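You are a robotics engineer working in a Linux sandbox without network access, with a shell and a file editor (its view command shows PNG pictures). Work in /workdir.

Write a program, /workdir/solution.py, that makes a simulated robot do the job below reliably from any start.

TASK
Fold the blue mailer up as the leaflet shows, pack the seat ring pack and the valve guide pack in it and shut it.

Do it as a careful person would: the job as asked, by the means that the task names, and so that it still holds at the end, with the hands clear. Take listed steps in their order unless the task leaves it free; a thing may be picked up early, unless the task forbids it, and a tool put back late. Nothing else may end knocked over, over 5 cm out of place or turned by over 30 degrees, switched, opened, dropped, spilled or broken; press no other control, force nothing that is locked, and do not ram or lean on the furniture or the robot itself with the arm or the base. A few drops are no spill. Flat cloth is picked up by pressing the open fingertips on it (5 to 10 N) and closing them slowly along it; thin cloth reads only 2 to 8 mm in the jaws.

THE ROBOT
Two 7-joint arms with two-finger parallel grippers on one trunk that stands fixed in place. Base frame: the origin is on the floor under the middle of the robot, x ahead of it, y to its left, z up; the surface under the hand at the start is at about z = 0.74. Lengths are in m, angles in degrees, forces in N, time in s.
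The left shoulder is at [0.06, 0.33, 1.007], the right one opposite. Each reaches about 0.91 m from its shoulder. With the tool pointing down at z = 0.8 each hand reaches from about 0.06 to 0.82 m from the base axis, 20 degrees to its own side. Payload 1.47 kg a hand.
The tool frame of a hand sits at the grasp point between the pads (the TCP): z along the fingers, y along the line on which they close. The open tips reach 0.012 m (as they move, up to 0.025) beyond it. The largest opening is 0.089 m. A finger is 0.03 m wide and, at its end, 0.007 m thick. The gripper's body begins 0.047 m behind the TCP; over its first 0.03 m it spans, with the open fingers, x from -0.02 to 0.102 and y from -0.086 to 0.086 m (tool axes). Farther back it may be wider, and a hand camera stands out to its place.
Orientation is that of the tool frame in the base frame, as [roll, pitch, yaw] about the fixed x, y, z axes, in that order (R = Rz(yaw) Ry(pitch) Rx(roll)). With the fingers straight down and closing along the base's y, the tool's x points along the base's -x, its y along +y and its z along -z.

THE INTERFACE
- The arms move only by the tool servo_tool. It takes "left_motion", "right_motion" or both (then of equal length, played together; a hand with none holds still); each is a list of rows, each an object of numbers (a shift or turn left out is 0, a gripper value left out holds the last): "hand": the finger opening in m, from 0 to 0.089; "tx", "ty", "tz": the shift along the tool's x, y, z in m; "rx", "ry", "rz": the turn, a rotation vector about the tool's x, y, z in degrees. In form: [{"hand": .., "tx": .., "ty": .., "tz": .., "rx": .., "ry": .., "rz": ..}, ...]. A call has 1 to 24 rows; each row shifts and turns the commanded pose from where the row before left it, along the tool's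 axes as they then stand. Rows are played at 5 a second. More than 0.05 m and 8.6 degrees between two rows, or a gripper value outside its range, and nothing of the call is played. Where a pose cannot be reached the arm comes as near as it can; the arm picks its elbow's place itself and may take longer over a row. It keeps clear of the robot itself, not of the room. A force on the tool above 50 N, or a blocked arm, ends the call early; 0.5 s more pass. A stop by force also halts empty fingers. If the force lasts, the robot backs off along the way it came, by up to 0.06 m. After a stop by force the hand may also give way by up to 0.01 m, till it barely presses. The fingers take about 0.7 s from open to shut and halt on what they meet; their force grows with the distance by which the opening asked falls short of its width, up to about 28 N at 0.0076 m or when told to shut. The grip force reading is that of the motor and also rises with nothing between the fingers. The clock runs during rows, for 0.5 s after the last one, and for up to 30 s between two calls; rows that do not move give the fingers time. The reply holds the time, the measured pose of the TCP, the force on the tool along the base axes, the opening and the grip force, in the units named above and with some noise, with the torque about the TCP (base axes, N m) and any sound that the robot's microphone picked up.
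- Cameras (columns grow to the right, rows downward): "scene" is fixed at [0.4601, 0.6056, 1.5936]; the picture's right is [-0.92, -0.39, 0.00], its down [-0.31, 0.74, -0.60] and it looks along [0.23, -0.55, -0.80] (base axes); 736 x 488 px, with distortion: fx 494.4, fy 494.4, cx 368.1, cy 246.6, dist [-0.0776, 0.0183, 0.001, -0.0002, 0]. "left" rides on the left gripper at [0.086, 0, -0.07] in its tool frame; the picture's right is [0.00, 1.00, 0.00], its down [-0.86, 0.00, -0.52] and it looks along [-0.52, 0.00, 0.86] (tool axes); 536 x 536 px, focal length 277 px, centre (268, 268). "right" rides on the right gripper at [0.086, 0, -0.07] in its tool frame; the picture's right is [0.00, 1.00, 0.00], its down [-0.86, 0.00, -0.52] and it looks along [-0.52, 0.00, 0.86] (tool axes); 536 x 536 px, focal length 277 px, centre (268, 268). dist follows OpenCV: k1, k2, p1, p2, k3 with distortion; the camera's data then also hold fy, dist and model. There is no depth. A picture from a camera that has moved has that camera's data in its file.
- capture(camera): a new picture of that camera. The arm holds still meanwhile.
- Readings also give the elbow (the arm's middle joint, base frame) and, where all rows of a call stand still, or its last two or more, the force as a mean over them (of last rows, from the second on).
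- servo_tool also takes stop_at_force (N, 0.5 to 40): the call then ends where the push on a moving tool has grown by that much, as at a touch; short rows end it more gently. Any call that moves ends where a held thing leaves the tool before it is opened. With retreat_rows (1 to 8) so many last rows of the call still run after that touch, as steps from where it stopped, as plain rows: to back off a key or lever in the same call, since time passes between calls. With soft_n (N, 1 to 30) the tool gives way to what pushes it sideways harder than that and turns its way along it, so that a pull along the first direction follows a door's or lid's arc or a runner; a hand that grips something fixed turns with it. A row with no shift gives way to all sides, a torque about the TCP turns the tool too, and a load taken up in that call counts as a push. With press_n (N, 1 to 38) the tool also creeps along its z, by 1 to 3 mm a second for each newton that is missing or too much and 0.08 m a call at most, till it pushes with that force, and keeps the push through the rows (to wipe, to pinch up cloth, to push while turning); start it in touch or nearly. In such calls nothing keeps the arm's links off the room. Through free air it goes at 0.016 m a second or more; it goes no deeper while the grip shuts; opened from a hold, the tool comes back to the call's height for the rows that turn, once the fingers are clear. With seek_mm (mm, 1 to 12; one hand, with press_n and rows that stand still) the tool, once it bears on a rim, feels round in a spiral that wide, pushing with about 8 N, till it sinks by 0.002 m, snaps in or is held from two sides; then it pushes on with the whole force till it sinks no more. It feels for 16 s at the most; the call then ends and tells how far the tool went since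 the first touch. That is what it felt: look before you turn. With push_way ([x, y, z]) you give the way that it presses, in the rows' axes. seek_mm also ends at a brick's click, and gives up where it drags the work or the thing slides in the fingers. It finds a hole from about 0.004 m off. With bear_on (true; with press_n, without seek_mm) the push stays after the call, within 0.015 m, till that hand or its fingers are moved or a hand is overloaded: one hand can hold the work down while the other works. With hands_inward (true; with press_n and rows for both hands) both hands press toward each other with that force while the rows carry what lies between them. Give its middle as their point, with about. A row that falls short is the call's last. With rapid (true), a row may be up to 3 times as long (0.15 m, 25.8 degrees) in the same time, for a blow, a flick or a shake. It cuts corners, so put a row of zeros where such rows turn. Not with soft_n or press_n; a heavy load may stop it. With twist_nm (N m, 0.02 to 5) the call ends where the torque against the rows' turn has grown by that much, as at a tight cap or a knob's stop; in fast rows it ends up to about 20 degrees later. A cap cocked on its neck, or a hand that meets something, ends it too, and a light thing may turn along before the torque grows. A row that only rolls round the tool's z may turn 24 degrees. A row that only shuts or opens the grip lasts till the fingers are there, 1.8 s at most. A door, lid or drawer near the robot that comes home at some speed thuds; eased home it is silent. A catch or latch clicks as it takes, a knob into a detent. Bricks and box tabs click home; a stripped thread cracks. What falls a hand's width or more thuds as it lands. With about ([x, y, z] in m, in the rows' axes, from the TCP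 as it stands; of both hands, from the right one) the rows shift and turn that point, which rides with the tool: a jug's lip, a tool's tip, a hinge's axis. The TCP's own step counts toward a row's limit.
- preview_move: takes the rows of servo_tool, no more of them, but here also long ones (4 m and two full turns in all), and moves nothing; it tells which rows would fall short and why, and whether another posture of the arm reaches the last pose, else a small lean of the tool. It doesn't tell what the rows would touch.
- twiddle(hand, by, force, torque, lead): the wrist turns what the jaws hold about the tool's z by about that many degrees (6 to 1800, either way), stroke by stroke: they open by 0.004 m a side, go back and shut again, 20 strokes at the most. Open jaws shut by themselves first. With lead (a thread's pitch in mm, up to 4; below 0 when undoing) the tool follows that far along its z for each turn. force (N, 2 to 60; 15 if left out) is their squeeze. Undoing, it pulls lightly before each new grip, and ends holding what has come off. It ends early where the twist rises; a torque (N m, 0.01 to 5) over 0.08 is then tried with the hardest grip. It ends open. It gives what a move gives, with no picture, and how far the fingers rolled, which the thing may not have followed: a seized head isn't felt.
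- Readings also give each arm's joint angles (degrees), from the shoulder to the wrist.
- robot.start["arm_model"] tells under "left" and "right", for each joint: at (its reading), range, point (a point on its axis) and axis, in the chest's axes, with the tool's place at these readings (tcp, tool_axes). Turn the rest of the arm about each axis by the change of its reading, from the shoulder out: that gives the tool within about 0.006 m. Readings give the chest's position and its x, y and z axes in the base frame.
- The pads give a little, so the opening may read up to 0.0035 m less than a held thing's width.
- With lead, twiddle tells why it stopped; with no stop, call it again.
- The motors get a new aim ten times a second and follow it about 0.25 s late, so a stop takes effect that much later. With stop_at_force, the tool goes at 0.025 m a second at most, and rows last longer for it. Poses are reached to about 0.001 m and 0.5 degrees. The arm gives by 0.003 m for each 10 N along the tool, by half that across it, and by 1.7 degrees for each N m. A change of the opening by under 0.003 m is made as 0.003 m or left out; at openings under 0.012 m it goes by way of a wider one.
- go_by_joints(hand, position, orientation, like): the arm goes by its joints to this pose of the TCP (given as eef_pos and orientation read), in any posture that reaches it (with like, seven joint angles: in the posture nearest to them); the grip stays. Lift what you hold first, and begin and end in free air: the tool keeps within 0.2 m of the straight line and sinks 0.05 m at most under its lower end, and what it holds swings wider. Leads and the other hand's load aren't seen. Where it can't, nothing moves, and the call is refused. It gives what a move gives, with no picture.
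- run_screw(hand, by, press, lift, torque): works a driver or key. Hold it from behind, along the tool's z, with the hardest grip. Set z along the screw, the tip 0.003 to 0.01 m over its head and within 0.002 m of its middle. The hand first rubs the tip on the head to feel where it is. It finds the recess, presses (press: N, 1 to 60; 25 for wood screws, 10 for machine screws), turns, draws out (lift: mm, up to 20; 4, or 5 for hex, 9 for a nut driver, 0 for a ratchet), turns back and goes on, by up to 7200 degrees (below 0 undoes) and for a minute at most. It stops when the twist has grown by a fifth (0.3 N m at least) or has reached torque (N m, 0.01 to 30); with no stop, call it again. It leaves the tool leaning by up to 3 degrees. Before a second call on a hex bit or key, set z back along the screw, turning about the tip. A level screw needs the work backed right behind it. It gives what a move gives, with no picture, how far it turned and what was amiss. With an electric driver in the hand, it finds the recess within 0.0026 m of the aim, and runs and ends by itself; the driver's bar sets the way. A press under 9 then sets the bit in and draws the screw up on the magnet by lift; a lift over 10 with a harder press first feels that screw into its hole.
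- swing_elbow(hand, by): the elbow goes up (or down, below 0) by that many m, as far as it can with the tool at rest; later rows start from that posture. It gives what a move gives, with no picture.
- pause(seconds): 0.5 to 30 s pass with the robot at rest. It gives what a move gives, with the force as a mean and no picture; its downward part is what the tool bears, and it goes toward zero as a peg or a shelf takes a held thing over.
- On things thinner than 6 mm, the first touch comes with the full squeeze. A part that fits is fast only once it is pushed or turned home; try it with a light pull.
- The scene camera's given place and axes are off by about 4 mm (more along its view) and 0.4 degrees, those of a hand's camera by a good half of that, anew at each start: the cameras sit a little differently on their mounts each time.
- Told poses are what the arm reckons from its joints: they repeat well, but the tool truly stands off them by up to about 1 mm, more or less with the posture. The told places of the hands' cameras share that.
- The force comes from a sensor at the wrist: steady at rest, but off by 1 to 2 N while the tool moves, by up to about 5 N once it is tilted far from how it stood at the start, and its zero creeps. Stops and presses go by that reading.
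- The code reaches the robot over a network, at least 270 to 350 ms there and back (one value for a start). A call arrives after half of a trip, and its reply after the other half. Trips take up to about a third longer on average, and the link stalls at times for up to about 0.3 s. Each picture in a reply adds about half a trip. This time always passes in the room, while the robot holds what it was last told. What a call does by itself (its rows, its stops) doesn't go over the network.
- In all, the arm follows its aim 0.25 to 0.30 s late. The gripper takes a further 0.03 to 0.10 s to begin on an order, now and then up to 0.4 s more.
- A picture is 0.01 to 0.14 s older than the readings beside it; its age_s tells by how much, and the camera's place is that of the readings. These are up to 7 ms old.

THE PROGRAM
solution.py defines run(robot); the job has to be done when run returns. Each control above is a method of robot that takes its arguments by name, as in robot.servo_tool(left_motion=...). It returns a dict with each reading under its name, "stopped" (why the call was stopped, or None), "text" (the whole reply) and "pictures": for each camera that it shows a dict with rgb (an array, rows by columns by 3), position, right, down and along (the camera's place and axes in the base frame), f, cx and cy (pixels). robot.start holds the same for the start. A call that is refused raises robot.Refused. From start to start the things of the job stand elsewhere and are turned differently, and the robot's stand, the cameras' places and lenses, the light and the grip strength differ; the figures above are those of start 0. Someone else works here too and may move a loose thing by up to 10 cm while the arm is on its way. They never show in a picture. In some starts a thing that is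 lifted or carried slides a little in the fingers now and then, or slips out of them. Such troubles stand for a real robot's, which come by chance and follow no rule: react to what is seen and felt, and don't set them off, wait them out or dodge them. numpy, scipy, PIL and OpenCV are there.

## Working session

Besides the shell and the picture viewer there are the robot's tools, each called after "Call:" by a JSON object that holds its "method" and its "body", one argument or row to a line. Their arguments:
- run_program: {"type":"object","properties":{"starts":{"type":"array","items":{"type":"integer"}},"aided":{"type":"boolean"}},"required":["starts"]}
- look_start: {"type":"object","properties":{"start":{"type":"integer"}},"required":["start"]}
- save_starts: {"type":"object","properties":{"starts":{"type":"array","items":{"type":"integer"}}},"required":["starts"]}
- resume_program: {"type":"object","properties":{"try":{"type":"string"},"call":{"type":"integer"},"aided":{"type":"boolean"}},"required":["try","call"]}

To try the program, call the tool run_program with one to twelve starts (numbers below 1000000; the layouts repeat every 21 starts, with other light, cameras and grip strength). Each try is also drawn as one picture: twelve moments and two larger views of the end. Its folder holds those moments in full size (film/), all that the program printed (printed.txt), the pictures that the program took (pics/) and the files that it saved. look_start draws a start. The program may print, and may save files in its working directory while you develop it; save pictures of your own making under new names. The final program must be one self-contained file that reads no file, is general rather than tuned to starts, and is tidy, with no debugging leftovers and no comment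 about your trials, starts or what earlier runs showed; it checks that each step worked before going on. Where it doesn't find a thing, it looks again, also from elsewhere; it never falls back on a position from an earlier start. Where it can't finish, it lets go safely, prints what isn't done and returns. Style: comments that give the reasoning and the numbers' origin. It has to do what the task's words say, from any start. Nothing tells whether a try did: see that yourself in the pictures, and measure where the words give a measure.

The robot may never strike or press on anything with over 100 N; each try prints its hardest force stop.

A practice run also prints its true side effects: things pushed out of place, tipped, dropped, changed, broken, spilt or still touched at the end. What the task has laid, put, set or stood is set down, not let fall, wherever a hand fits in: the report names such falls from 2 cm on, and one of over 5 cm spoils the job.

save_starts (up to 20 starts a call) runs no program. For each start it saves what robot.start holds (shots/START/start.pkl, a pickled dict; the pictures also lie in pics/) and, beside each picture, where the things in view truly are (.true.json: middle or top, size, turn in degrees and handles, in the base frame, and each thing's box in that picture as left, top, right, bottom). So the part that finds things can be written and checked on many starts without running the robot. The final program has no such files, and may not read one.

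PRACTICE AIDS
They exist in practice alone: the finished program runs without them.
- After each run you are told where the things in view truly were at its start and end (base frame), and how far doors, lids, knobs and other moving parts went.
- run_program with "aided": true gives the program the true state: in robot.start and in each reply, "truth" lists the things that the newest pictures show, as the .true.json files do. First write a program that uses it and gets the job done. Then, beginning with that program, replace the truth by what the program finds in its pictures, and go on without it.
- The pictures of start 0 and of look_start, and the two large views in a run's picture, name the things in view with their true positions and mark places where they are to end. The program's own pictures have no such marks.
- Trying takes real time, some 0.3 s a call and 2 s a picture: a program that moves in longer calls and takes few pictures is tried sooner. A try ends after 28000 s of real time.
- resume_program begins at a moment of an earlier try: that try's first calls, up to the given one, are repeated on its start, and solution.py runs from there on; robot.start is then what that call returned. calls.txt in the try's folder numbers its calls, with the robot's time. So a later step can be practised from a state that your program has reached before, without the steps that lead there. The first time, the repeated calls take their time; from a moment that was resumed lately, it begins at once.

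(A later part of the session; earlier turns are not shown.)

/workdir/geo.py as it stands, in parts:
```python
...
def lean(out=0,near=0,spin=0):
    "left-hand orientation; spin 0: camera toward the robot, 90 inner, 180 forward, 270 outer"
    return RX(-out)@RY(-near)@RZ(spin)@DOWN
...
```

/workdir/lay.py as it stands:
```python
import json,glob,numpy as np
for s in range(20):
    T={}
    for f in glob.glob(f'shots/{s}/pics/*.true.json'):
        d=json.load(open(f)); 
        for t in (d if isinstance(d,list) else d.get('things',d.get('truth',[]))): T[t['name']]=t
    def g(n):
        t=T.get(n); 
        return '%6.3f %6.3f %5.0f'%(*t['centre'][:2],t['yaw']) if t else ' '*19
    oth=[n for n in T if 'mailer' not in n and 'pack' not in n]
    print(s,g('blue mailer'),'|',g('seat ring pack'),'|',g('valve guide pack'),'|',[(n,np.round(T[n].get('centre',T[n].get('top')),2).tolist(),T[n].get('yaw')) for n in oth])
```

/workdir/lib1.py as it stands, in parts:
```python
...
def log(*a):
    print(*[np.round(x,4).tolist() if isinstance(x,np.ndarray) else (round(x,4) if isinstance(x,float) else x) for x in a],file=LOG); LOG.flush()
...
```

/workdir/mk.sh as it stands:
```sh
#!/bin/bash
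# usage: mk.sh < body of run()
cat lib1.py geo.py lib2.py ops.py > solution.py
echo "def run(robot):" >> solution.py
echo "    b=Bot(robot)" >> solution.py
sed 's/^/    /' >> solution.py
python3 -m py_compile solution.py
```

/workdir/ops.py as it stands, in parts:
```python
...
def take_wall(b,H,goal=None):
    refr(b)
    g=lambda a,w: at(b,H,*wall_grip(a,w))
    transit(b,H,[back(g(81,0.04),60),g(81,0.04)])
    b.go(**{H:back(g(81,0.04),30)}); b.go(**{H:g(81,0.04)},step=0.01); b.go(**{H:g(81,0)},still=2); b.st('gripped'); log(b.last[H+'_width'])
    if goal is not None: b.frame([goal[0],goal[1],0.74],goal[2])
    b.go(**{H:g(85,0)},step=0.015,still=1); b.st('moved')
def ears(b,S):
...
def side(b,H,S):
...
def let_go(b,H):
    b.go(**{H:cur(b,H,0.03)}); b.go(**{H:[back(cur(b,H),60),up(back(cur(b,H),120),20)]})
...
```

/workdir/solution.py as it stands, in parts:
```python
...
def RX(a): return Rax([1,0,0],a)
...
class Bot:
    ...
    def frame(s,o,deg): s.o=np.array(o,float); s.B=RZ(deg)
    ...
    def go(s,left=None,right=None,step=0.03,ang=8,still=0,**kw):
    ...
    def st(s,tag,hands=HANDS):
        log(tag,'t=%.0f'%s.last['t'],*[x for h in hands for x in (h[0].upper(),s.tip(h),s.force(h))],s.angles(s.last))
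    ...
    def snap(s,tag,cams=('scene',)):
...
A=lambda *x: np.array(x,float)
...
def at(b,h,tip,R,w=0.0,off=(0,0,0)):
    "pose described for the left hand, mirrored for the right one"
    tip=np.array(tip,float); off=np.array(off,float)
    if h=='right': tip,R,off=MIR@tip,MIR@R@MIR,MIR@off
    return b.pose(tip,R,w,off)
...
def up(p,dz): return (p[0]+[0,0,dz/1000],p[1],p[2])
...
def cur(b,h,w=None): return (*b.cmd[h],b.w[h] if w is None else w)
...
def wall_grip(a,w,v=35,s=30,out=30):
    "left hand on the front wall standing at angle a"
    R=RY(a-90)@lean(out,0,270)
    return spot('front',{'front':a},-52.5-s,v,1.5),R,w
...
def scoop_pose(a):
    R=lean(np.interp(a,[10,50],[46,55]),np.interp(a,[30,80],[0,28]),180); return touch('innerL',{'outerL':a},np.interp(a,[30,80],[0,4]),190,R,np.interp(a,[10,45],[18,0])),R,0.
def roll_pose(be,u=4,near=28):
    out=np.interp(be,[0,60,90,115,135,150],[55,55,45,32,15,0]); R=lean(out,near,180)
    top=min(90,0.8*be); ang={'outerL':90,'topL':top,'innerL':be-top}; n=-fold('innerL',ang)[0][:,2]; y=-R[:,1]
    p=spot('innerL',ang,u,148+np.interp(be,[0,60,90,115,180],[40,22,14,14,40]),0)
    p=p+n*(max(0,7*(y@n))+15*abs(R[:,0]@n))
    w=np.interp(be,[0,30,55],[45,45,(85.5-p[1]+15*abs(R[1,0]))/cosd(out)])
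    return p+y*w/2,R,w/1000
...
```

View /workdir/start0/pics/000_scene.png

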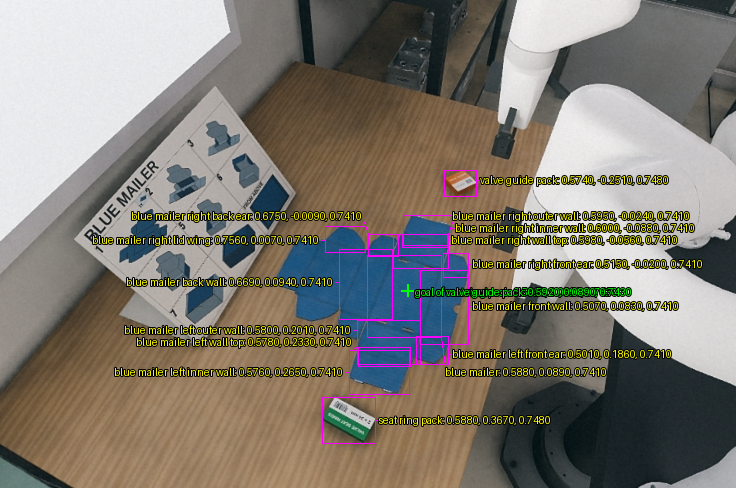

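```bash
cd /workdir; ls runs runs/023_start0 runs/024_start0 runs/025_start0; cat runs/023_start0/log.txt; cat runs/024_start0/log.txt; cat runs/025_start0/log.txt; python3 lay.py
```

```text
runs:
002_start1
003_start0
004_start0
005_start0
006_start0
007_start0
008_start0
009_start0
010_start0
011_start0
012_start0
013_start0
014_start0
015_start0
016_start0
017_start0
018_start0
019_start0
020_start0
021_start0
022_start0
023_start0
024_start0
025_start0

runs/023_start0:
calls.txt
film
film.png
log.txt
pics
printed.txt
snaps.png
solution.py

runs/024_start0:
calls.txt
film
film.png
log.txt
pics
printed.txt
snaps.png
solution.py

runs/025_start0:
calls.txt
film
film.png
log.txt
pics
printed.txt
snaps.png
solution.py
lifted t=227 L [0.5, 225.6, 14.3] [0.2, 0.3, -0.3] R [-59.2, -39.0, 45.2] [-1.7, 0.1, -0.4] base=[0, -1, 20]/-90/8 FW=76 LWT=1 ROW=2 RWT=2 LFE=91 BW=81 RIW=2 D=1
lowered t=230 L [0.2, 191.0, 17.0] [-0.1, 1.4, -0.9] R [-53.5, -34.6, 32.1] [-1.7, -1.2, 0.8] base=[0, 0, 2]/-90/1 LIW=6 FW=88 LWT=7 LOW=13 RWT=1 BW=80 LFE=91 LBE=85 D=1
60 t=233 L [3.0, 145.8, 89.0] [0.3, 1.3, -1.4] R [-53.5, -34.3, 32.1] [-1.6, -0.8, 0.1] base=[0, 0, 2]/-90/0 LIW=6 FW=88 LWT=7 LOW=54 LDW=2 LFE=91 LBE=85 RWT=1 BW=80
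[-10, 16, 4, 131, 81, 54, -61]
90 t=235 L [3.9, 108.5, 87.2] [0.4, 1.3, -1.5] R [-53.1, -34.5, 31.6] [-1.8, -0.7, 0.6] base=[0, 0, 2]/-90/0 LIW=4 FW=88 LWT=5 LOW=85 LFE=91 LDW=2 LBE=88 RWT=1 BW=79
[-5, 13, 8, 138, 106, 45, -76]
roll 60 t=238 L [4.6, 77.4, 62.5] [0.0, 0.8, 2.1] R [-53.1, -34.4, 31.6] [-1.2, -0.8, 0.0] base=[0, 0, 2]/-90/0 LWT=45 LIW=12 LOW=90 FW=88 LFE=91 LBE=90 LDW=2 BW=79 RWT=1 D=1
[-2, 18, 10, 136, 113, 43, -81] 0.05
roll 90 t=240 L [4.9, 76.0, 55.9] [0.5, 1.0, 3.2] R [-53.1, -34.4, 31.5] [-1.2, -0.3, -0.5] base=[0, 0, 2]/-90/0 LWT=62 LOW=90 LIW=23 LFE=91 FW=88 LBE=90 LDW=2 BW=80 RWT=1 D=1
[2, 16, 11, 134, 114, 31, -82] 0.0396
roll 115 t=242 L [5.0, 76.1, 50.9] [0.0, 1.2, 3.0] R [-53.2, -34.4, 31.5] [-1.7, -0.3, -0.4] base=[0, 0, 2]/-90/0 LWT=79 LOW=89 LIW=34 LFE=91 FW=88 LBE=91 LDW=1 BW=81 D=1 RWT=1
[8, 16, 13, 131, 112, 14, -81] 0.0324
roll 140 t=244 L [3.7, 72.2, 41.8] [-2.0, 0.5, 1.7] R [-52.9, -34.2, 31.8] [-0.3, 0.7, -0.5] base=[1, 0, 2]/-90/0 LWT=83 LIW=56 LOW=89 LFE=91 FW=88 LBE=91 LDW=1 BW=82 RWT=1
[0, 27, 37, 123, 101, -22, -75] 0.0304
roll 165 t=246 L [4.6, 75.8, 27.7] [0.1, -0.6, 1.5] R [-53.8, -33.8, 31.5] [-1.1, 0.5, -0.1] base=[0, 0, 2]/-90/0 LWT=84 LIW=80 LOW=89 LFE=91 LBE=90 FW=88 LDW=1 BW=82 RWT=1
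[6, 34, 36, 116, 101, -35, -79] 0.0216
roll 180 t=249 L [5.0, 79.5, 24.4] [-1.4, -0.6, 9.1] R [-53.7, -34.0, 31.4] [-1.5, 0.9, -0.9] base=[0, 0, 2]/-90/0 LIW=104 LWT=71 LOW=90 LFE=89 LBE=89 FW=88 LDW=1 BW=82 RWT=1
[6, 34, 36, 118, 100, -34, -77] 0.0128
pinch t=251 L [5.1, 80.8, 23.9] [-1.5, 1.2, 8.0] R [-53.5, -34.0, 31.6] [-0.7, 1.0, -0.7] base=[0, 0, 2]/-90/0 LIW=107 LWT=73 LOW=90 LFE=90 LBE=90 FW=88 LDW=1 BW=82 RWT=1
0.0092
down t=252 L [5.1, 80.7, 23.9] [-2.6, 1.7, 15.8] R [-53.5, -34.0, 31.6] [-0.6, 0.8, -0.8] base=[0, 0, 2]/-90/0 LIW=107 LWT=73 LOW=90 LFE=90 LBE=90 FW=88 LDW=1 BW=82 RWT=1
   sync left [0.6288, 0.55, 9.8294] 0.4
open t=255 L [4.7, 80.8, 24.1] [0.2, 0.3, -0.5] R [-53.6, -34.2, 31.8] [-1.7, 0.2, 0.2] base=[0, 0, 2]/-90/0 LIW=106 LOW=90 LWT=73 LFE=90 LBE=89 FW=88 LDW=1 BW=82 RWT=1
   sync left [0.0499, 1.1, -9.0719] 0.5302
off t=256 L [-33.5, 82.0, 85.3] [-0.2, 0.7, -0.3] R [-53.5, -34.2, 31.8] [-1.5, 0.3, 0.0] base=[0, 0, 2]/-90/0 FW=88 LWT=73 LFE=90 LIW=106 LOW=90 LBE=89 LDW=1 BW=82 RWT=1
snap off scene base=[0, 0, 2]/-90/0 FW=88 LWT=73 LFE=90 LIW=106 LOW=90 LBE=89 LDW=1 BW=82 RWT=1
{'stopped': None, 'text': '', 't': 256.3, 'truth': '', 'pictures': '', 'arm_model': ''}
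snap a left base=[0, 0, 2]/-90/0 FW=88 LWT=73 LFE=90 LIW=106 LOW=90 LBE=89 LDW=1 BW=82 RWT=1
above t=260 L [-0.0, 79.4, 72.0] [-0.1, 0.6, -1.0] base=[0, 0, 2]/-90/0 LWT=73 FW=88 LIW=106 LOW=90 LFE=90 LBE=89 LDW=1 BW=82 RWT=1
z68 t=262 L [0.1, 79.0, 68.1] [0.4, 1.5, 0.6] base=[0, 0, 2]/-90/0 LWT=73 FW=88 LIW=106 LOW=90 LFE=90 LBE=90 LDW=1 BW=82 RWT=1
z65 t=263 L [0.2, 78.9, 67.7] [-0.4, 1.6, 4.3] base=[0, 0, 2]/-90/0 LWT=76 FW=88 LIW=103 LOW=90 LFE=90 LBE=90 LDW=1 BW=82 RWT=1
   ! heard: click, click
z62 t=265 L [0.3, 78.0, 66.9] [-2.5, 2.9, 11.0] base=[0, 0, 2]/-90/0 LWT=79 FW=88 LIW=100 LOW=90 LFE=90 LBE=90 LDW=1 BW=83 RWT=1
z59 t=266 L [0.5, 77.8, 66.7] [-4.4, 2.8, 15.8] base=[0, 0, 2]/-90/0 LWT=80 FW=88 LIW=99 LOW=90 LFE=90 LBE=90 LDW=1 BW=87 RWT=1
t: 266.2
left_eef_pos: [0.5421, 0.1455, 0.8272]
left_orientation: [153.3, -18.3, 8.9]
left_ft_force: [-4.4, 2.8, 15.8]
left_mean force: [-4.47, 2.79, 15.82]
left_ft_torque: [-0.21, 0.16, -0.09]
left_width: 0.0
left_gripper_force: 22.8
left_joint angles: [-34.9, 40.1, 65.3, 113.0, 132.0, -25.0, -120.4]
left_elbow: [0.2559, 0.4079, 1.217]
right_eef_pos: [0.4958, 0.0114, 0.7926]
right_orientation: [-177.7, 30.0, -89.1]
right_ft_force: [-0.5, -0.8, -1.0]
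right_mean force: [-0.59, -0.76, -0.97]
right_ft_torque: [0.0, -0.22, -0.18]
right_width: 0.0029
right_gripper_force: 25.1
right_joint angles: [38.5, 24.6, -5.1, 120.5, 60.9, 29.4, 71.0]
right_elbow: [0.1949, -0.228, 1.2519]
left joints allow a turn about the tool's z of: [80.0, -330.0]
chest position: [-0.0004, 0.0001, 1.0072]
chest axes: [[1.0, 0.0, 0.0004], [0.0, 1.0, 0.0], [-0.0004, 0.0, 1.0]]
off t=268 L [0.4, 78.9, 90.3] [0.0, 0.6, -0.7] base=[0, 0, 2]/-90/0 FW=88 LWT=80 LDW=1 LIW=99 LOW=90 LFE=89 LBE=89 BW=88 RWT=1
   ! left hand out of reach, approached as far as the arm can: row 6 (row 6: the arm would meet the other arm; short by 0.012 m and 7.0 degrees)
released t=271 L [-6.4, 31.2, 87.9] [-0.1, -0.2, 0.3] base=[0, -32, 3]/-98/1 FW=88 LWT=80 LIW=99 LFE=89 LOW=90 LDW=1 LBE=89 BW=88
   ! right hand out of reach, approached as far as the arm can: row 5 (row 5: the arm would meet the other arm; short by 0.011 m and 0.0 degrees)
   ! left hand out of reach, approached as far as the arm can: row 1 (row 1: the arm would meet the other arm; short by 0.017 m and 5.0 degrees)
snap b left base=[0, -32, 3]/-98/1 LWT=80 LIW=99 LFE=89 LOW=90 LDW=1 LBE=89 FW=88 RDW=1 BW=88
90 t=233 L [4.0, 109.1, 87.3] [-0.1, 1.3, -1.0] base=[0, 0, 2]/-90/0 LIW=5 FW=88 LWT=5 LOW=85 LFE=91 LDW=2 LBE=88 RWT=1 BW=79
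150 t=238 L [4.5, 72.4, 38.3] [-0.2, 2.2, 2.8] base=[0, 0, 2]/-90/0 LWT=60 LIW=91 LOW=90 LFE=91 FW=88 LBE=90 LDW=2 BW=80 D=1 RWT=1
172 t=247 L [4.9, 77.5, 24.0] [0.4, 1.0, 1.8] base=[0, 0, 2]/-90/0 LIW=113 LWT=59 LOW=90 LFE=90 LBE=90 FW=88 LDW=1 BW=80 RWT=1 D=1
pinch t=248 L [5.1, 79.9, 23.4] [-0.7, 1.5, 6.4] base=[0, -1, 2]/-90/0 LIW=120 LOW=90 LWT=60 LFE=90 LBE=90 FW=88 LDW=1 BW=80 RWT=1
0.0092
   sync left [0.9519, 0.0564, 3.4012] 0.3
ease t=250 L [5.0, 79.6, 23.3] [-0.1, 0.3, -0.6] base=[0, 1, 2]/-90/0 LIW=120 LOW=90 LWT=56 LFE=90 LBE=90 FW=88 LDW=1 BW=80 RWT=1 D=1
   sync left [-0.218, 1.3, -2.8825] 0.1
off t=253 L [-8.2, 81.3, 89.1] [0.5, 0.3, -0.2] base=[0, 0, 2]/-90/0 LIW=68 FW=88 LWT=33 LFE=90 LOW=52 LDW=1 LBE=85 RWT=1 BW=80
seat t=257 L [-0.4, 79.3, 57.1] [0.4, -0.1, 0.1] base=[-1, 1, 2]/-90/0 LIW=86 FW=88 LFE=90 LBE=83 LOW=30 LWT=39 LDW=1 BW=79 RWT=1
off t=258 L [-0.5, 90.0, 110.3] [0.2, 0.7, -0.4] base=[0, 0, 2]/-90/0 FW=88 LIW=68 LDW=1 LWT=32 LFE=90 LBE=83 LOW=40 RWT=1 BW=79
hop left [15.0, -14.0, -1.0, 129.0, 34.0, 54.0, 84.0] margin 42 dq 2 5.7s
gripped t=277 L [-56.4, 34.9, 31.4] [0.4, 0.6, -0.2] R [-57.5, -95.7, 155.0] [-1.7, 0.3, 0.5] base=[0, 0, 2]/-90/0 LFE=90 FW=80 LIW=68 LOW=41 LWT=32 LBE=83 BW=79 RDW=1 LDW=1
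0.0029
moved t=278 L [-54.7, 34.3, 31.2] [0.1, 0.7, -0.7] R [-57.5, -95.8, 155.0] [-1.7, 0.1, 0.1] base=[0, -1, 2]/-90/0 LFE=90 FW=84 LIW=68 LOW=41 LWT=32 LBE=83 BW=78 RDW=1 LDW=1
hop right [4.0, 22.0, 0.0, 93.0, 57.0, 73.0, -18.0] margin 47 dq 1 3.4s
back ear t=291 R [27.2, -56.8, 23.8] [-2.8, -0.5, 0.4] base=[0, 0, 2]/-90/0 RBE=147 LFE=90 FW=84 BW=76 RWT=1 LIW=68 LOW=41 RDW=1 LWT=32 LBE=83
[14, 33, 12, 113, 84, 29, -48]
dwelt t=300 R [27.3, -57.2, 23.9] [-3.2, -0.3, 0.5] base=[0, 0, 2]/-90/0 RBE=146 LFE=90 FW=84 BW=74 RWT=1 LIW=68 LOW=41 RDW=1 LWT=32 LBE=83
off t=303 R [18.8, -137.1, 57.3] [-2.1, 0.4, 0.0] base=[0, -1, 2]/-90/0 LFE=90 FW=85 RWT=1 RIW=1 LIW=68 RBE=87 LOW=41 RDW=1 LWT=32 LBE=83
front ear t=311 R [-25.4, -57.6, 22.9] [-2.1, -0.6, 0.1] base=[-1, -1, 2]/-90/0 RFE=153 LFE=90 FW=85 RBE=87 RWT=1 LIW=68 LOW=41 LWT=32 LBE=83 RIW=1 BW=73
[8, 32, 14, 117, 78, 42, -48]
dwelt t=320 R [-25.3, -57.8, 22.9] [-2.1, -0.1, 0.4] base=[-1, -1, 2]/-90/0 RFE=153 LFE=90 FW=85 RBE=87 RWT=1 LIW=68 LOW=41 LWT=32 LBE=83 RIW=1 BW=73
off t=323 R [-38.4, -133.3, 57.7] [-2.4, 0.0, 0.2] base=[0, -1, 2]/-90/0 LFE=90 FW=85 RFE=91 RWT=1 LIW=68 RIW=1 LOW=41 LWT=32 LBE=83 RBE=87 BW=73
90 t=335 R [4.4, -107.8, 88.1] [-2.7, 0.3, 0.1] base=[0, -1, 2]/-90/0 RIW=5 LFE=90 FW=87 RWT=5 ROW=86 LIW=68 RFE=91 LOW=41 RBE=88 RDW=1 LWT=32 LBE=83
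150 t=340 R [4.4, -72.0, 40.8] [-0.4, -1.0, 5.4] base=[0, -1, 2]/-90/0 RWT=53 RIW=95 ROW=90 RFE=91 LFE=90 FW=88 RBE=94 LIW=68 LOW=41 LWT=32 LBE=83 RDW=1
172 t=349 R [5.1, -75.1, 35.7] [-4.6, -1.7, 19.1] base=[0, 0, 2]/-90/0 RWT=49 RIW=110 ROW=90 RFE=91 LFE=90 RBE=90 FW=88 LIW=68 LOW=41 LWT=32 LBE=83 RDW=1
pinch t=351 R [4.9, -80.0, 32.6] [-4.9, -3.8, 19.7] base=[0, 0, 2]/-90/0 RWT=53 RIW=124 ROW=90 RFE=90 LFE=90 RBE=90 FW=88 LIW=68 LOW=41 LWT=32 LBE=83 RDW=1
0.0104
ease t=354 R [4.9, -77.6, 34.3] [-1.2, 3.6, 2.6] base=[0, -2, 2]/-90/0 RWT=41 RIW=122 ROW=90 RFE=90 LFE=90 RBE=90 FW=88 LIW=68 LOW=41 LWT=32 LBE=83 RDW=1
off t=357 R [-7.1, -79.6, 93.7] [0.4, 1.8, -0.6] base=[0, -1, 2]/-90/0 LFE=90 FW=88 RIW=70 RWT=32 LIW=68 RFE=90 LOW=41 ROW=52 LWT=32 RBE=87 RDW=1 LBE=83
seat t=361 R [1.0, -76.3, 68.8] [-3.4, 1.6, 16.6] base=[0, -1, 2]/-90/0 RIW=82 LFE=90 FW=88 RWT=35 RFE=90 ROW=54 RBE=94 LIW=68 LOW=41 RDW=1 LWT=32 LBE=83
off t=362 R [1.0, -90.1, 110.8] [-0.2, 1.1, -0.7] base=[0, -1, 2]/-90/1 LFE=90 FW=87 RIW=70 LIW=68 LOW=41 RWT=32 RDW=1 LWT=32 LBE=83 RFE=90 RBE=86 ROW=50
snap done scene base=[0, -1, 1]/-90/0 RDW=1 RIW=70 RWT=32 LIW=68 LWT=32 LDW=1 ROW=50 RBE=86 RFE=90 LOW=41 LFE=90
snap done left base=[0, -1, 1]/-90/0 RDW=1 RIW=70 RWT=32 LIW=68 LWT=32 LDW=1 ROW=50 RBE=86 RFE=90 LOW=41 LFE=90
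snap done right base=[0, -1, 1]/-90/0 RDW=1 RIW=70 RWT=32 LIW=68 LWT=32 LDW=1 ROW=50 RBE=86 RFE=90 LOW=41 LFE=90
0  0.588  0.089   -86 |  0.588  0.367    -5 |  0.574 -0.251  -126 | []
1  0.628  0.103   175 |  0.598  0.402   154 |  0.610 -0.218   135 | []
2  0.537 -0.014  -121 |  0.609  0.274   -83 |  0.591 -0.291  -166 | []
3  0.578  0.183  -120 |  0.569  0.422  -152 |  0.559 -0.172   140 | []
4  0.573  0.007   -64 |  0.566  0.300   155 |  0.576 -0.297  -145 | []
5  0.487  0.059   -76 |  0.549  0.328   125 |  0.566 -0.239  -136 | []
6  0.598  0.060  -145 |  0.590  0.333    32 |  0.596 -0.251    13 | []
7  0.541  0.053   -70 |  0.558  0.325   -87 |  0.490 -0.277    11 | []
8  0.534 -0.029    19 |  0.522  0.375   -79 |  0.515 -0.260   -85 | []
9  0.552  0.039   -71 |  0.670  0.307   -76 |  0.594 -0.258    38 | []
10  0.536 -0.079   -83 |  0.518  0.280  -133 |  0.516 -0.324  -141 | []
11  0.557 -0.120   -60 |  0.600  0.276   117 |  0.608 -0.404    81 | []
12  0.498 -0.029   -70 |  0.545  0.272    92 |  0.592 -0.339   136 | []
13  0.453 -0.072  -106 |  0.542  0.298    38 |  0.516 -0.335   -24 | []
14  0.440  0.065   -59 |  0.495  0.361    54 |  0.526 -0.215     1 | []
15  0.524  0.014   -80 |  0.603  0.374   -40 |  0.610 -0.277  -108 | []
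16  0.577 -0.025  -123 |  0.616  0.241   -98 |  0.640 -0.357  -151 | []
17  0.521 -0.019   -41 |  0.599  0.285  -161 |  0.567 -0.284   137 | []
18  0.493 -0.064   -67 |  0.542  0.222  -178 |  0.546 -0.328  -164 | []
19  0.619  0.129   -72 |  0.660  0.369    36 |  0.629 -0.207   132 | []
```

```bash
cd /workdir; sed -n '/^def run/,$p' runs/023_start0/solution.py; grep -n -A8 "^def roll_pose" runs/023_start0/solution.py;  sed -n '/^def run/,$p' runs/025_start0/solution.py; cat runs/025_start0/calls.txt | sed -n 70,95p | cut -c1-150
```

```text
def run(robot):
    b=Bot(robot)
    b.frame([0.55,0.058,0.74],0); b.w['right']=0; b.cmd['right']=at(b,'right',*wall_grip(85,0))[:2]
    side(b,'right','left')
212:def roll_pose(be,u=4,near=28):
213-    out=np.interp(be,[0,60,90,115,135,150],[55,55,45,32,15,0]); R=lean(out,near,180)
214-    top=min(90,0.8*be); ang={'outerL':90,'topL':top,'innerL':be-top}; n=-fold('innerL',ang)[0][:,2]; y=-R[:,1]
215-    p=spot('innerL',ang,u,148+np.interp(be,[0,60,90,115,180],[40,22,14,14,40]),0)
216-    p=p+n*(max(0,7*(y@n))+15*abs(R[:,0]@n))
217-    w=np.interp(be,[0,30,55],[45,45,(85.5-p[1]+15*abs(R[1,0]))/cosd(out)])
218-    return p+y*w/2,R,w/1000
219-def high(p,z=265):
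220-    return up(p,max(0,z-(p[0][2]+p[1][2,2]*tiplen(p[2])-0.74)*1000))
def run(robot):
    b=Bot(robot)
    b.frame([0.55,0.058,0.74],0); b.w['right']=0; b.cmd['right']=at(b,'right',*wall_grip(85,0))[:2]
    side(b,'right','left')
    b.go(left=at(b,'left',[0,160,200],lean(20,0,180)))
    let_go(b,'right')
    take_wall(b,'left'); ears(b,'right'); side(b,'left','right')
    b.go(right=at(b,'right',[0,200,200],lean(20,0,180)))
    let_go(b,'left'); b.go(left=at(b,'left',[-40,220,200],lean(20,0,270)))
    b.snap('done',('scene','left','right'))
70 214.0 s servo_tool
71 218.3 s servo_tool
72 221.0 s servo_tool
73 222.2 s servo_tool
74 224.3 s servo_tool
75 226.2 s servo_tool
76 227.9 s servo_tool
77 229.4 s servo_tool
78 232.9 s servo_tool
79 237.6 s servo_tool
80 244.4 s pause
81 246.6 s servo_tool
82 248.2 s servo_tool
83 250.3 s servo_tool
84 251.6 s servo_tool
85 253.1 s servo_tool
86 254.6 s servo_tool
87 256.9 s servo_tool
88 258.1 s servo_tool
89 259.9 s servo_tool
90 261.2 s servo_tool
91 263.1 s servo_tool
92 264.5 s servo_tool
93 270.2 s go_by_joints
94 272.1 s servo_tool
95 273.2 s servo_tool
```

```bash
cd /workdir; sed -n '/^def side/,/^def let_go/p' runs/023_start0/solution.py | head -30; cat >> ops.py <<'E'
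def side_up(b,H,S):
    g=wall_grip(77,0); Rr=RX(-8); pv=A(0,83.5,0)
    lifted=at(b,H,Rr@(g[0]-pv)+pv+[0,0,8],Rr@g[1],0)
    Q=lambda a: at(b,S,*scoop_pose(a)); Z=lambda be: at(b,S,*roll_pose(be))
    p=at(b,S,[0,190,10],scoop_pose(10)[1])
    b.go(**{S:[up(cur(b,S),20),at(b,S,[0,235,70],scoop_pose(10)[1])]})
    b.go(**{H:lifted,S:at(b,S,[0,225,14],scoop_pose(10)[1])},step=0.015,still=1)
    b.go(**{S:p},step=0.01)
    b.go(**{H:at(b,H,*wall_grip(88,0)),S:Q(16)},step=0.008)
    b.go(**{S:[Q(a) for a in range(20,91,8)]+[Z(0)]},step=0.015); b.st('90',(S,))
E
./mk.sh <<'E'
b.frame([0.55,0.058,0.74],0); b.w['right']=0; b.cmd['right']=at(b,'right',*wall_grip(85,0))[:2]
S='left'; Z=lambda be: at(b,S,*roll_pose(be))
side_up(b,'right','left')
for be in range(20,151,10):
    b.go(left=Z(be),step=0.008); b.st(str(be),(S,))
    if be in (60,90,110,130): b.snap(str(be),('right','left'))
E
```

```text
def side(b,H,S):
    g=wall_grip(77,0); Rr=RX(-8); pv=A(0,83.5,0)
    lifted=at(b,H,Rr@(g[0]-pv)+pv+[0,0,8],Rr@g[1],0)
    Q=lambda a: at(b,S,*scoop_pose(a)); Z=lambda be: at(b,S,*roll_pose(be))
    p=at(b,S,[0,190,10],scoop_pose(10)[1])
    b.go(**{S:[up(cur(b,S),30),up(back(p,60),30)]})
    b.go(**{H:lifted,S:at(b,S,[0,225,14],scoop_pose(10)[1])},step=0.015,still=1); b.st('lifted')
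    b.go(**{S:p},step=0.01)
    b.go(**{H:at(b,H,*wall_grip(88,0)),S:Q(16)},step=0.008,still=1); b.st('lowered')
    b.go(**{S:[Q(a) for a in range(20,61,8)]},step=0.015,still=1); b.st('60'); log(J(b,S))
    b.go(**{S:[Q(a) for a in range(66,91,8)]+[Z(0)]},step=0.015,still=1); b.st('90'); log(J(b,S))
    for be0,be1 in ((15,60),(70,90),(95,115),(120,140),(145,165),(170,180)):
        b.go(**{S:[Z(be) for be in np.linspace(be0,be1,4)]},step=0.008,still=1); b.st('roll %d'%be1); log(J(b,S),b.last[S+'_width'])
        pass
    b.go(**{S:cur(b,S,0)},still=3); b.st('pinch'); log(b.last[S+'_width']); b.go(**{S:up(cur(b,S),-5)},step=0.003,still=2); b.st('down')
    b.go(**{S:cur(b,S,0.03)},still=3); b.st('open')
    b.go(**{S:back(cur(b,S),80)}); b.st('off'); b.snap('off',('scene',))
def nudge_back(b,S,top=95):
    R=lean(45,-5,180)
    Q=lambda a,v=103: at(b,S,touch('lid',{'back':a},165,v,R,25),R)
    b.go(**{S:[up(back(cur(b,S),20),60),Q(62,160),Q(62)]})
    b.go(**{S:[Q(a) for a in np.linspace(68,top,5)]},step=0.012,still=3); b.st('nudge',(S,))
    b.go(**{S:[Q(a) for a in np.linspace(top,72,5)]},step=0.008); b.go(**{S:Q(72,160)}); b.st('nudged',(S,))
def run(robot):
    b=Bot(robot)
    b.frame([0.55,0.058,0.74],0); b.w['right']=0; b.cmd['right']=at(b,'right',*wall_grip(85,0))[:2]
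    side(b,'right','left')
```

Call:
{"method": "resume_program", "body": {
  "try": "runs/022_start0",
  "call": 73,
  "aided": true
}}

```text
start 0: the program ran to its end; ended at 257 s after 27 calls; force stops 0; side effects: spares mailer front is still touched; spares mailer left side is still touched; spares mailer left inner is still touched; picture: runs/026_start0/film.png
truly, at the start (base frame, m): blue mailer middle [0.588, 0.089, 0.741], turned -86.0 degrees; seat ring pack middle [0.588, 0.367, 0.748], turned -5.0 degrees; blue mailer inside top [0.592, 0.089, 0.743], turned -86.0 degrees; valve guide pack middle [0.574, -0.251, 0.748], turned -126.0 degrees; blue mailer right front ear middle [0.515, -0.02, 0.741], turned to -0.0 degrees (shut 90.0, open 0.0); blue mailer right inner wall middle [0.6, -0.088, 0.741], turned to 0.0 degrees (shut 90.0, open 0.0); blue mailer right wall top middle [0.598, -0.056, 0.741], turned to 0.0 degrees (shut 90.0, open 0.0); blue mailer right outer wall middle [0.595, -0.024, 0.741], turned to -0.0 degrees (shut 90.0, open 0.0); blue mailer front wall middle [0.507, 0.083, 0.741], turned to 0.0 degrees (shut 90.0, open 0.0); blue mailer left front ear middle [0.501, 0.186, 0.741], turned to -0.0 degrees (shut 90.0, open 0.0); blue mailer right back ear middle [0.675, -0.009, 0.741], turned to 0.0 degrees (shut 90.0, open 0.0); blue mailer left wall top middle [0.578, 0.233, 0.741], turned to 0.0 degrees (shut 90.0, open 0.0); blue mailer left inner wall middle [0.576, 0.265, 0.741], turned to 0.0 degrees (shut 90.0, open 0.0); blue mailer left outer wall middle [0.58, 0.201, 0.741], turned to -0.0 degrees (shut 90.0, open 0.0); blue mailer back wall middle [0.669, 0.094, 0.741], turned to -0.0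 degrees (shut 90.0, open 0.0); blue mailer right lid wing middle [0.756, 0.007, 0.741], turned to 0.0 degrees (shut 90.0, open 0.0)
truly, at the end (base frame, m): blue mailer middle [0.55, 0.058, 0.742], turned -90.0 degrees; seat ring pack middle [0.588, 0.367, 0.748], turned -5.0 degrees; blue mailer inside top [0.554, 0.058, 0.743], turned -90.0 degrees; valve guide pack middle [0.574, -0.251, 0.748], turned -126.0 degrees; blue mailer left wall top middle [0.55, 0.139, 0.799], turned to 91.6 degrees (shut 90.0, open 0.0); blue mailer left inner wall middle [0.55, 0.12, 0.775], turned to 57.5 degrees (shut 90.0, open 0.0); blue mailer left outer wall middle [0.55, 0.142, 0.771], turned to 88.6 degrees (shut 90.0, open 0.0); blue mailer left back ear middle [0.583, 0.138, 0.771], turned to 89.7 degrees (shut 90.0, open 0.0); blue mailer front wall middle [0.496, 0.058, 0.77], turned to 87.9 degrees (shut 90.0, open 0.0); blue mailer right front ear middle [0.496, -0.045, 0.77], turned to 0.0 degrees (shut 90.0, open 0.0); blue mailer left lid wing middle [0.613, 0.151, 0.85], turned to 1.4 degrees (shut 90.0, open 0.0); blue mailer right outer wall middle [0.549, -0.055, 0.742], turned to 0.8 degrees (shut 90.0, open 0.0); blue mailer back wall middle [0.605, 0.057, 0.771], turned to 83.7 degrees (shut 90.0, open 0.0); blue mailer lid middle [0.613, 0.058, 0.85], turned to 1.1 degrees (shut 90.0, open 0.0); blue mailer right wall top middle [0.549, -0.087, 0.743], turned to 1.2 degrees (shut 90.0, open 0.0); blue mailer right back ear middle [0.605, -0.045, 0.769], turned to -0.9 degrees (shut 90.0, open 0.0)
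truly, parts that move: blue mailer right front ear turns from 90 (shut) to 0 (open) degrees: -0 at the start, -0.1 to 0.1 on the way, 0 at the end; blue mailer right inner wall turns from 90 (shut) to 0 (open) degrees: 0 at the start, 0 to 1.7 on the way, 1.7 at the end; blue mailer right wall top turns from 90 (shut) to 0 (open) degrees: 0 at the start, 0 to 2.1 on the way, 1.2 at the end; blue mailer right outer wall turns from 90 (shut) to 0 (open) degrees: -0 at the start, -0 to 2.5 on the way, 0.8 at the end; blue mailer front wall turns from 90 (shut) to 0 (open) degrees: 0 at the start, 0 to 87.9 on the way, 87.9 at the end; blue mailer left front ear turns from 90 (shut) to 0 (open) degrees: -0 at the start, -0 to 91.2 on the way, 89.9 at the end; blue mailer right back ear turns from 90 (shut) to 0 (open) degrees: 0 at the start, -0.9 to 0 on the way, -0.9 at the end; blue mailer left wall top turns from 90 (shut) to 0 (open) degrees: 0 at the start, 0 to 91.6 on the way, 91.6 at the end
```

```bash
cd /workdir; cat runs/026_start0/log.txt | grep -v snap | cut -c1-150
```

```text
90 t=233 L [4.6, 108.3, 87.9] [-0.1, 1.2, -0.8] base=[0, 0, 2]/-90/0 LIW=5 FW=88 LWT=5 LOW=85 LDW=2 LFE=91 LBE=88 RWT=1 BW=80
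20 t=234 L [4.8, 94.0, 83.3] [0.3, 2.1, -0.1] base=[0, 0, 2]/-90/0 LIW=8 LWT=10 FW=88 LOW=90 LFE=91 LDW=2 LBE=90 RWT=1 BW=80
30 t=236 L [4.4, 87.0, 79.1] [0.7, 1.7, 0.3] base=[0, 0, 2]/-90/0 LWT=16 LIW=13 FW=88 LOW=90 LFE=91 LBE=90 LDW=2 RWT=1 BW=80
40 t=237 L [4.5, 81.3, 75.9] [0.5, 1.9, 1.3] base=[0, 0, 2]/-90/0 LWT=25 LIW=13 FW=88 LOW=90 LFE=91 LBE=90 LDW=2 RWT=1 BW=80 D=1
50 t=238 L [4.3, 78.7, 69.4] [0.2, 1.5, 1.4] base=[0, 0, 2]/-90/0 LWT=35 LIW=13 FW=88 LOW=90 LFE=91 LBE=90 LDW=2 RWT=1 BW=80 D=1
60 t=240 L [4.3, 77.2, 63.2] [0.4, 0.6, 1.7] base=[0, 0, 2]/-90/0 LWT=44 LIW=12 LOW=90 FW=88 LFE=91 LBE=90 LDW=2 BW=80 RWT=1 D=1
70 t=243 L [4.4, 76.7, 60.3] [-0.4, 0.8, 1.6] base=[0, 0, 2]/-90/0 LWT=53 LIW=12 LOW=90 LFE=91 FW=88 LBE=91 LDW=1 BW=80 RWT=1 D=1
80 t=244 L [4.6, 76.3, 57.8] [0.4, 0.4, 2.4] base=[0, 0, 2]/-90/0 LWT=61 LIW=13 LOW=90 LFE=91 FW=88 LBE=90 LDW=1 BW=80 RWT=1 D=1
90 t=246 L [4.4, 76.8, 55.4] [0.8, 0.0, 1.8] base=[0, 0, 2]/-90/0 LWT=69 LOW=89 LIW=16 LFE=91 FW=88 LBE=89 LDW=1 BW=81 RWT=1 D=1
100 t=248 L [4.6, 76.2, 53.9] [-0.9, 1.0, 1.7] base=[0, 0, 2]/-90/0 LWT=79 LOW=89 LIW=14 LFE=91 FW=88 LBE=93 LDW=1 BW=81 RWT=1 D=1
110 t=250 L [4.6, 76.0, 52.7] [-0.5, 1.4, 2.7] base=[0, 0, 2]/-90/0 LWT=83 LOW=89 LIW=20 LFE=91 FW=88 LBE=93 LDW=1 BW=81 D=1 RWT=1
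120 t=252 L [4.9, 75.0, 50.7] [-0.5, 1.7, 4.4] base=[0, 0, 2]/-90/0 LWT=86 LOW=89 LIW=28 LFE=91 FW=88 LBE=94 LDW=1 BW=82 D=1 RWT=1
130 t=253 L [4.7, 72.4, 47.6] [0.3, 0.6, 3.1] base=[0, 0, 2]/-90/0 LWT=86 LIW=37 LOW=90 LFE=91 FW=88 LBE=95 LDW=1 BW=83 D=1 RWT=1
140 t=256 L [4.4, 71.6, 42.9] [0.0, 0.2, 2.1] base=[0, 0, 2]/-90/0 LWT=89 LIW=45 LOW=90 LFE=91 FW=88 LBE=93 LDW=1 BW=83 D=1 RWT=1
150 t=257 L [4.0, 73.1, 39.1] [-1.0, 0.5, 3.2] base=[0, 0, 2]/-90/0 LWT=92 LIW=58 LOW=89 LFE=90 LBE=90 FW=88 LDW=1 BW=84 D=1 RWT=1
```

View /workdir/runs/026_start0/snaps.png

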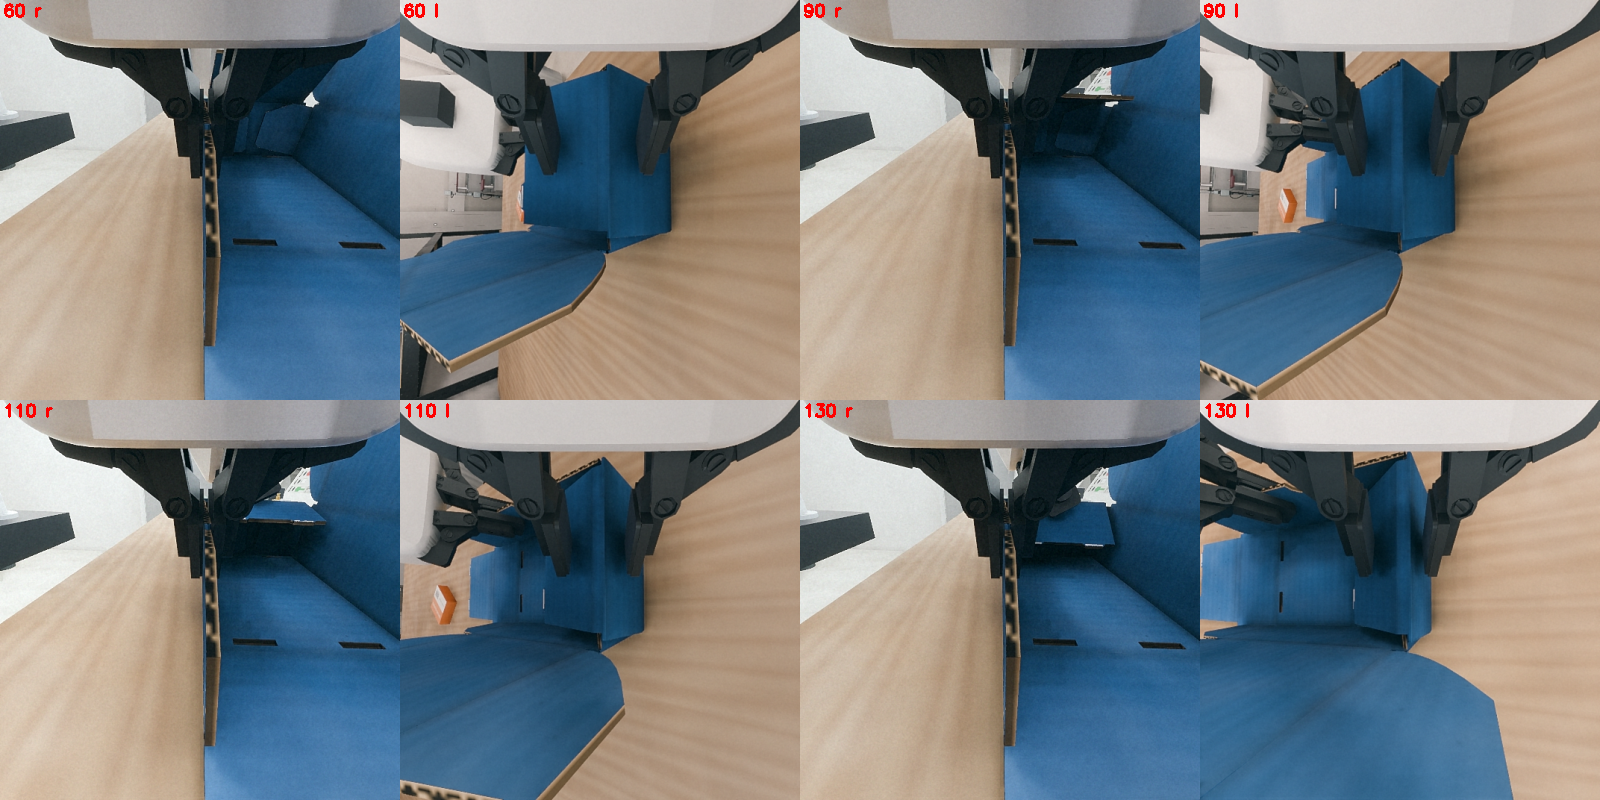

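```bash
cd /workdir; python3 - <<'E'
s=open('ops.py').read()
i=s.index('def side(b'); j=s.index('def let_go')
s=s[:i]+'''def side(b,H,S):
    Z=lambda be: at(b,S,*roll_pose(be))
    side_up(b,H,S)
    for b0,b1 in ((0,20),(20,50),(50,80),(80,110),(110,140),(140,165),(165,178)):
        b.go(**{S:[Z(be) for be in np.linspace(b0,b1,25 if b0 and b0<140 else 13)[1:]]}); b.st('%d'%b1,(S,))
    b.go(**{S:(*Z(178)[:2],0)},step=0.02,still=2); b.st('pinch',(S,)); log(b.last[S+'_width'])
    b.go(**{S:cur(b,S,0.014)},still=2); b.st('ease',(S,))
    b.go(**{S:cur(b,S,0.028)}); b.go(**{S:at(b,S,[-8,80,92],lean(0,28,180),0.028)}); b.st('off',(S,))
    R=lean(12,20,180)
    b.go(**{S:[at(b,S,[0,80,85],R),at(b,S,[0,80,72],R)]}); b.go(**{S:at(b,S,[0,80,57],R)},step=0.004,still=3); b.st('seat',(S,))
    b.go(**{S:at(b,S,[0,90,110],R)}); b.st('off',(S,))
'''+s[j:]
open('ops.py','w').write(s)
E
./mk.sh <<'E'
b.frame([0.55,0.058,0.74],0); b.w['right']=0; b.cmd['right']=at(b,'right',*wall_grip(85,0))[:2]
side(b,'right','left')
b.go(left=at(b,'left',[0,160,200],lean(20,0,180)))
let_go(b,'right')
take_wall(b,'left'); ears(b,'right'); side(b,'left','right')
b.go(right=at(b,'right',[0,200,200],lean(20,0,180)))
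let_go(b,'left'); b.go(left=at(b,'left',[-40,220,200],lean(20,0,270)))
b.snap('done',('scene','left','right'))
E
```

```text
(no output)
```

Call:
{"method": "resume_program", "body": {
  "try": "runs/022_start0",
  "call": 73,
  "aided": true
}}

```text
start 0: the program ran to its end; ended at 410 s after 67 calls; force stops 0; side effects: none; picture: runs/027_start0/film.png
truly, at the start (base frame, m): blue mailer middle [0.588, 0.089, 0.741], turned -86.0 degrees; seat ring pack middle [0.588, 0.367, 0.748], turned -5.0 degrees; blue mailer inside top [0.592, 0.089, 0.743], turned -86.0 degrees; valve guide pack middle [0.574, -0.251, 0.748], turned -126.0 degrees; blue mailer right front ear middle [0.515, -0.02, 0.741], turned to -0.0 degrees (shut 90.0, open 0.0); blue mailer right inner wall middle [0.6, -0.088, 0.741], turned to 0.0 degrees (shut 90.0, open 0.0); blue mailer right wall top middle [0.598, -0.056, 0.741], turned to 0.0 degrees (shut 90.0, open 0.0); blue mailer right outer wall middle [0.595, -0.024, 0.741], turned to -0.0 degrees (shut 90.0, open 0.0); blue mailer front wall middle [0.507, 0.083, 0.741], turned to 0.0 degrees (shut 90.0, open 0.0); blue mailer left front ear middle [0.501, 0.186, 0.741], turned to -0.0 degrees (shut 90.0, open 0.0); blue mailer right back ear middle [0.675, -0.009, 0.741], turned to 0.0 degrees (shut 90.0, open 0.0); blue mailer left wall top middle [0.578, 0.233, 0.741], turned to 0.0 degrees (shut 90.0, open 0.0); blue mailer left inner wall middle [0.576, 0.265, 0.741], turned to 0.0 degrees (shut 90.0, open 0.0); blue mailer left outer wall middle [0.58, 0.201, 0.741], turned to -0.0 degrees (shut 90.0, open 0.0); blue mailer back wall middle [0.669, 0.094, 0.741], turned to -0.0 degrees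 (shut 90.0, open 0.0); blue mailer right lid wing middle [0.756, 0.007, 0.741], turned to 0.0 degrees (shut 90.0, open 0.0)
truly, at the end (base frame, m): blue mailer middle [0.548, 0.058, 0.741], turned -90.0 degrees; seat ring pack middle [0.588, 0.367, 0.748], turned -5.0 degrees; blue mailer inside top [0.552, 0.058, 0.743], turned -90.0 degrees; valve guide pack middle [0.574, -0.251, 0.748], turned -126.0 degrees; blue mailer right lid wing middle [0.603, -0.035, 0.851], turned to 1.1 degrees (shut 90.0, open 0.0); blue mailer right wall top middle [0.549, -0.062, 0.789], turned to 57.9 degrees (shut 90.0, open 0.0); blue mailer right inner wall middle [0.549, -0.035, 0.805], turned to 46.1 degrees (shut 90.0, open 0.0); blue mailer left lid wing middle [0.603, 0.152, 0.851], turned to 1.2 degrees (shut 90.0, open 0.0); blue mailer tuck flap middle [0.604, 0.059, 0.927], turned to -0.0 degrees (shut 90.0, open 0.0); blue mailer left wall top middle [0.548, 0.139, 0.8], turned to 81.1 degrees (shut 90.0, open 0.0); blue mailer right outer wall middle [0.549, -0.044, 0.764], turned to 49.3 degrees (shut 90.0, open 0.0); blue mailer right front ear middle [0.518, -0.022, 0.77], turned to 89.3 degrees (shut 90.0, open 0.0); blue mailer right back ear middle [0.579, -0.021, 0.77], turned to 90.4 degrees (shut 90.0, open 0.0); blue mailer lid middle [0.603, 0.059, 0.85], turned to 0.5 degrees (shut 90.0, open 0.0); blue mailer left front ear middle [0.518, 0.138, 0.77], turned to 89.4 degrees (shut 90.0, open 0.0); blue mailer left outer wall middle [0.548, 0.142, 0.771], turned to 89.6 degrees (shut 90.0, open 0.0)
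truly, parts that move: blue mailer right front ear turns from 90 (shut) to 0 (open) degrees: -0 at the start, -0.1 to 152.8 on the way, 89.3 at the end; blue mailer right inner wall turns from 90 (shut) to 0 (open) degrees: 0 at the start, 0 to 87.2 on the way, 46.1 at the end; blue mailer right wall top turns from 90 (shut) to 0 (open) degrees: 0 at the start, 0 to 98.4 on the way, 57.9 at the end; blue mailer right outer wall turns from 90 (shut) to 0 (open) degrees: -0 at the start, -0 to 90.5 on the way, 49.3 at the end; blue mailer front wall turns from 90 (shut) to 0 (open) degrees: 0 at the start, 0 to 88.8 on the way, 88.4 at the end; blue mailer left front ear turns from 90 (shut) to 0 (open) degrees: -0 at the start, -0 to 91.2 on the way, 89.4 at the end; blue mailer right back ear turns from 90 (shut) to 0 (open) degrees: 0 at the start, -0.9 to 157 on the way, 90.4 at the end; blue mailer left wall top turns from 90 (shut) to 0 (open) degrees: 0 at the start, 0 to 89.3 on the way, 81.1 at the end
```

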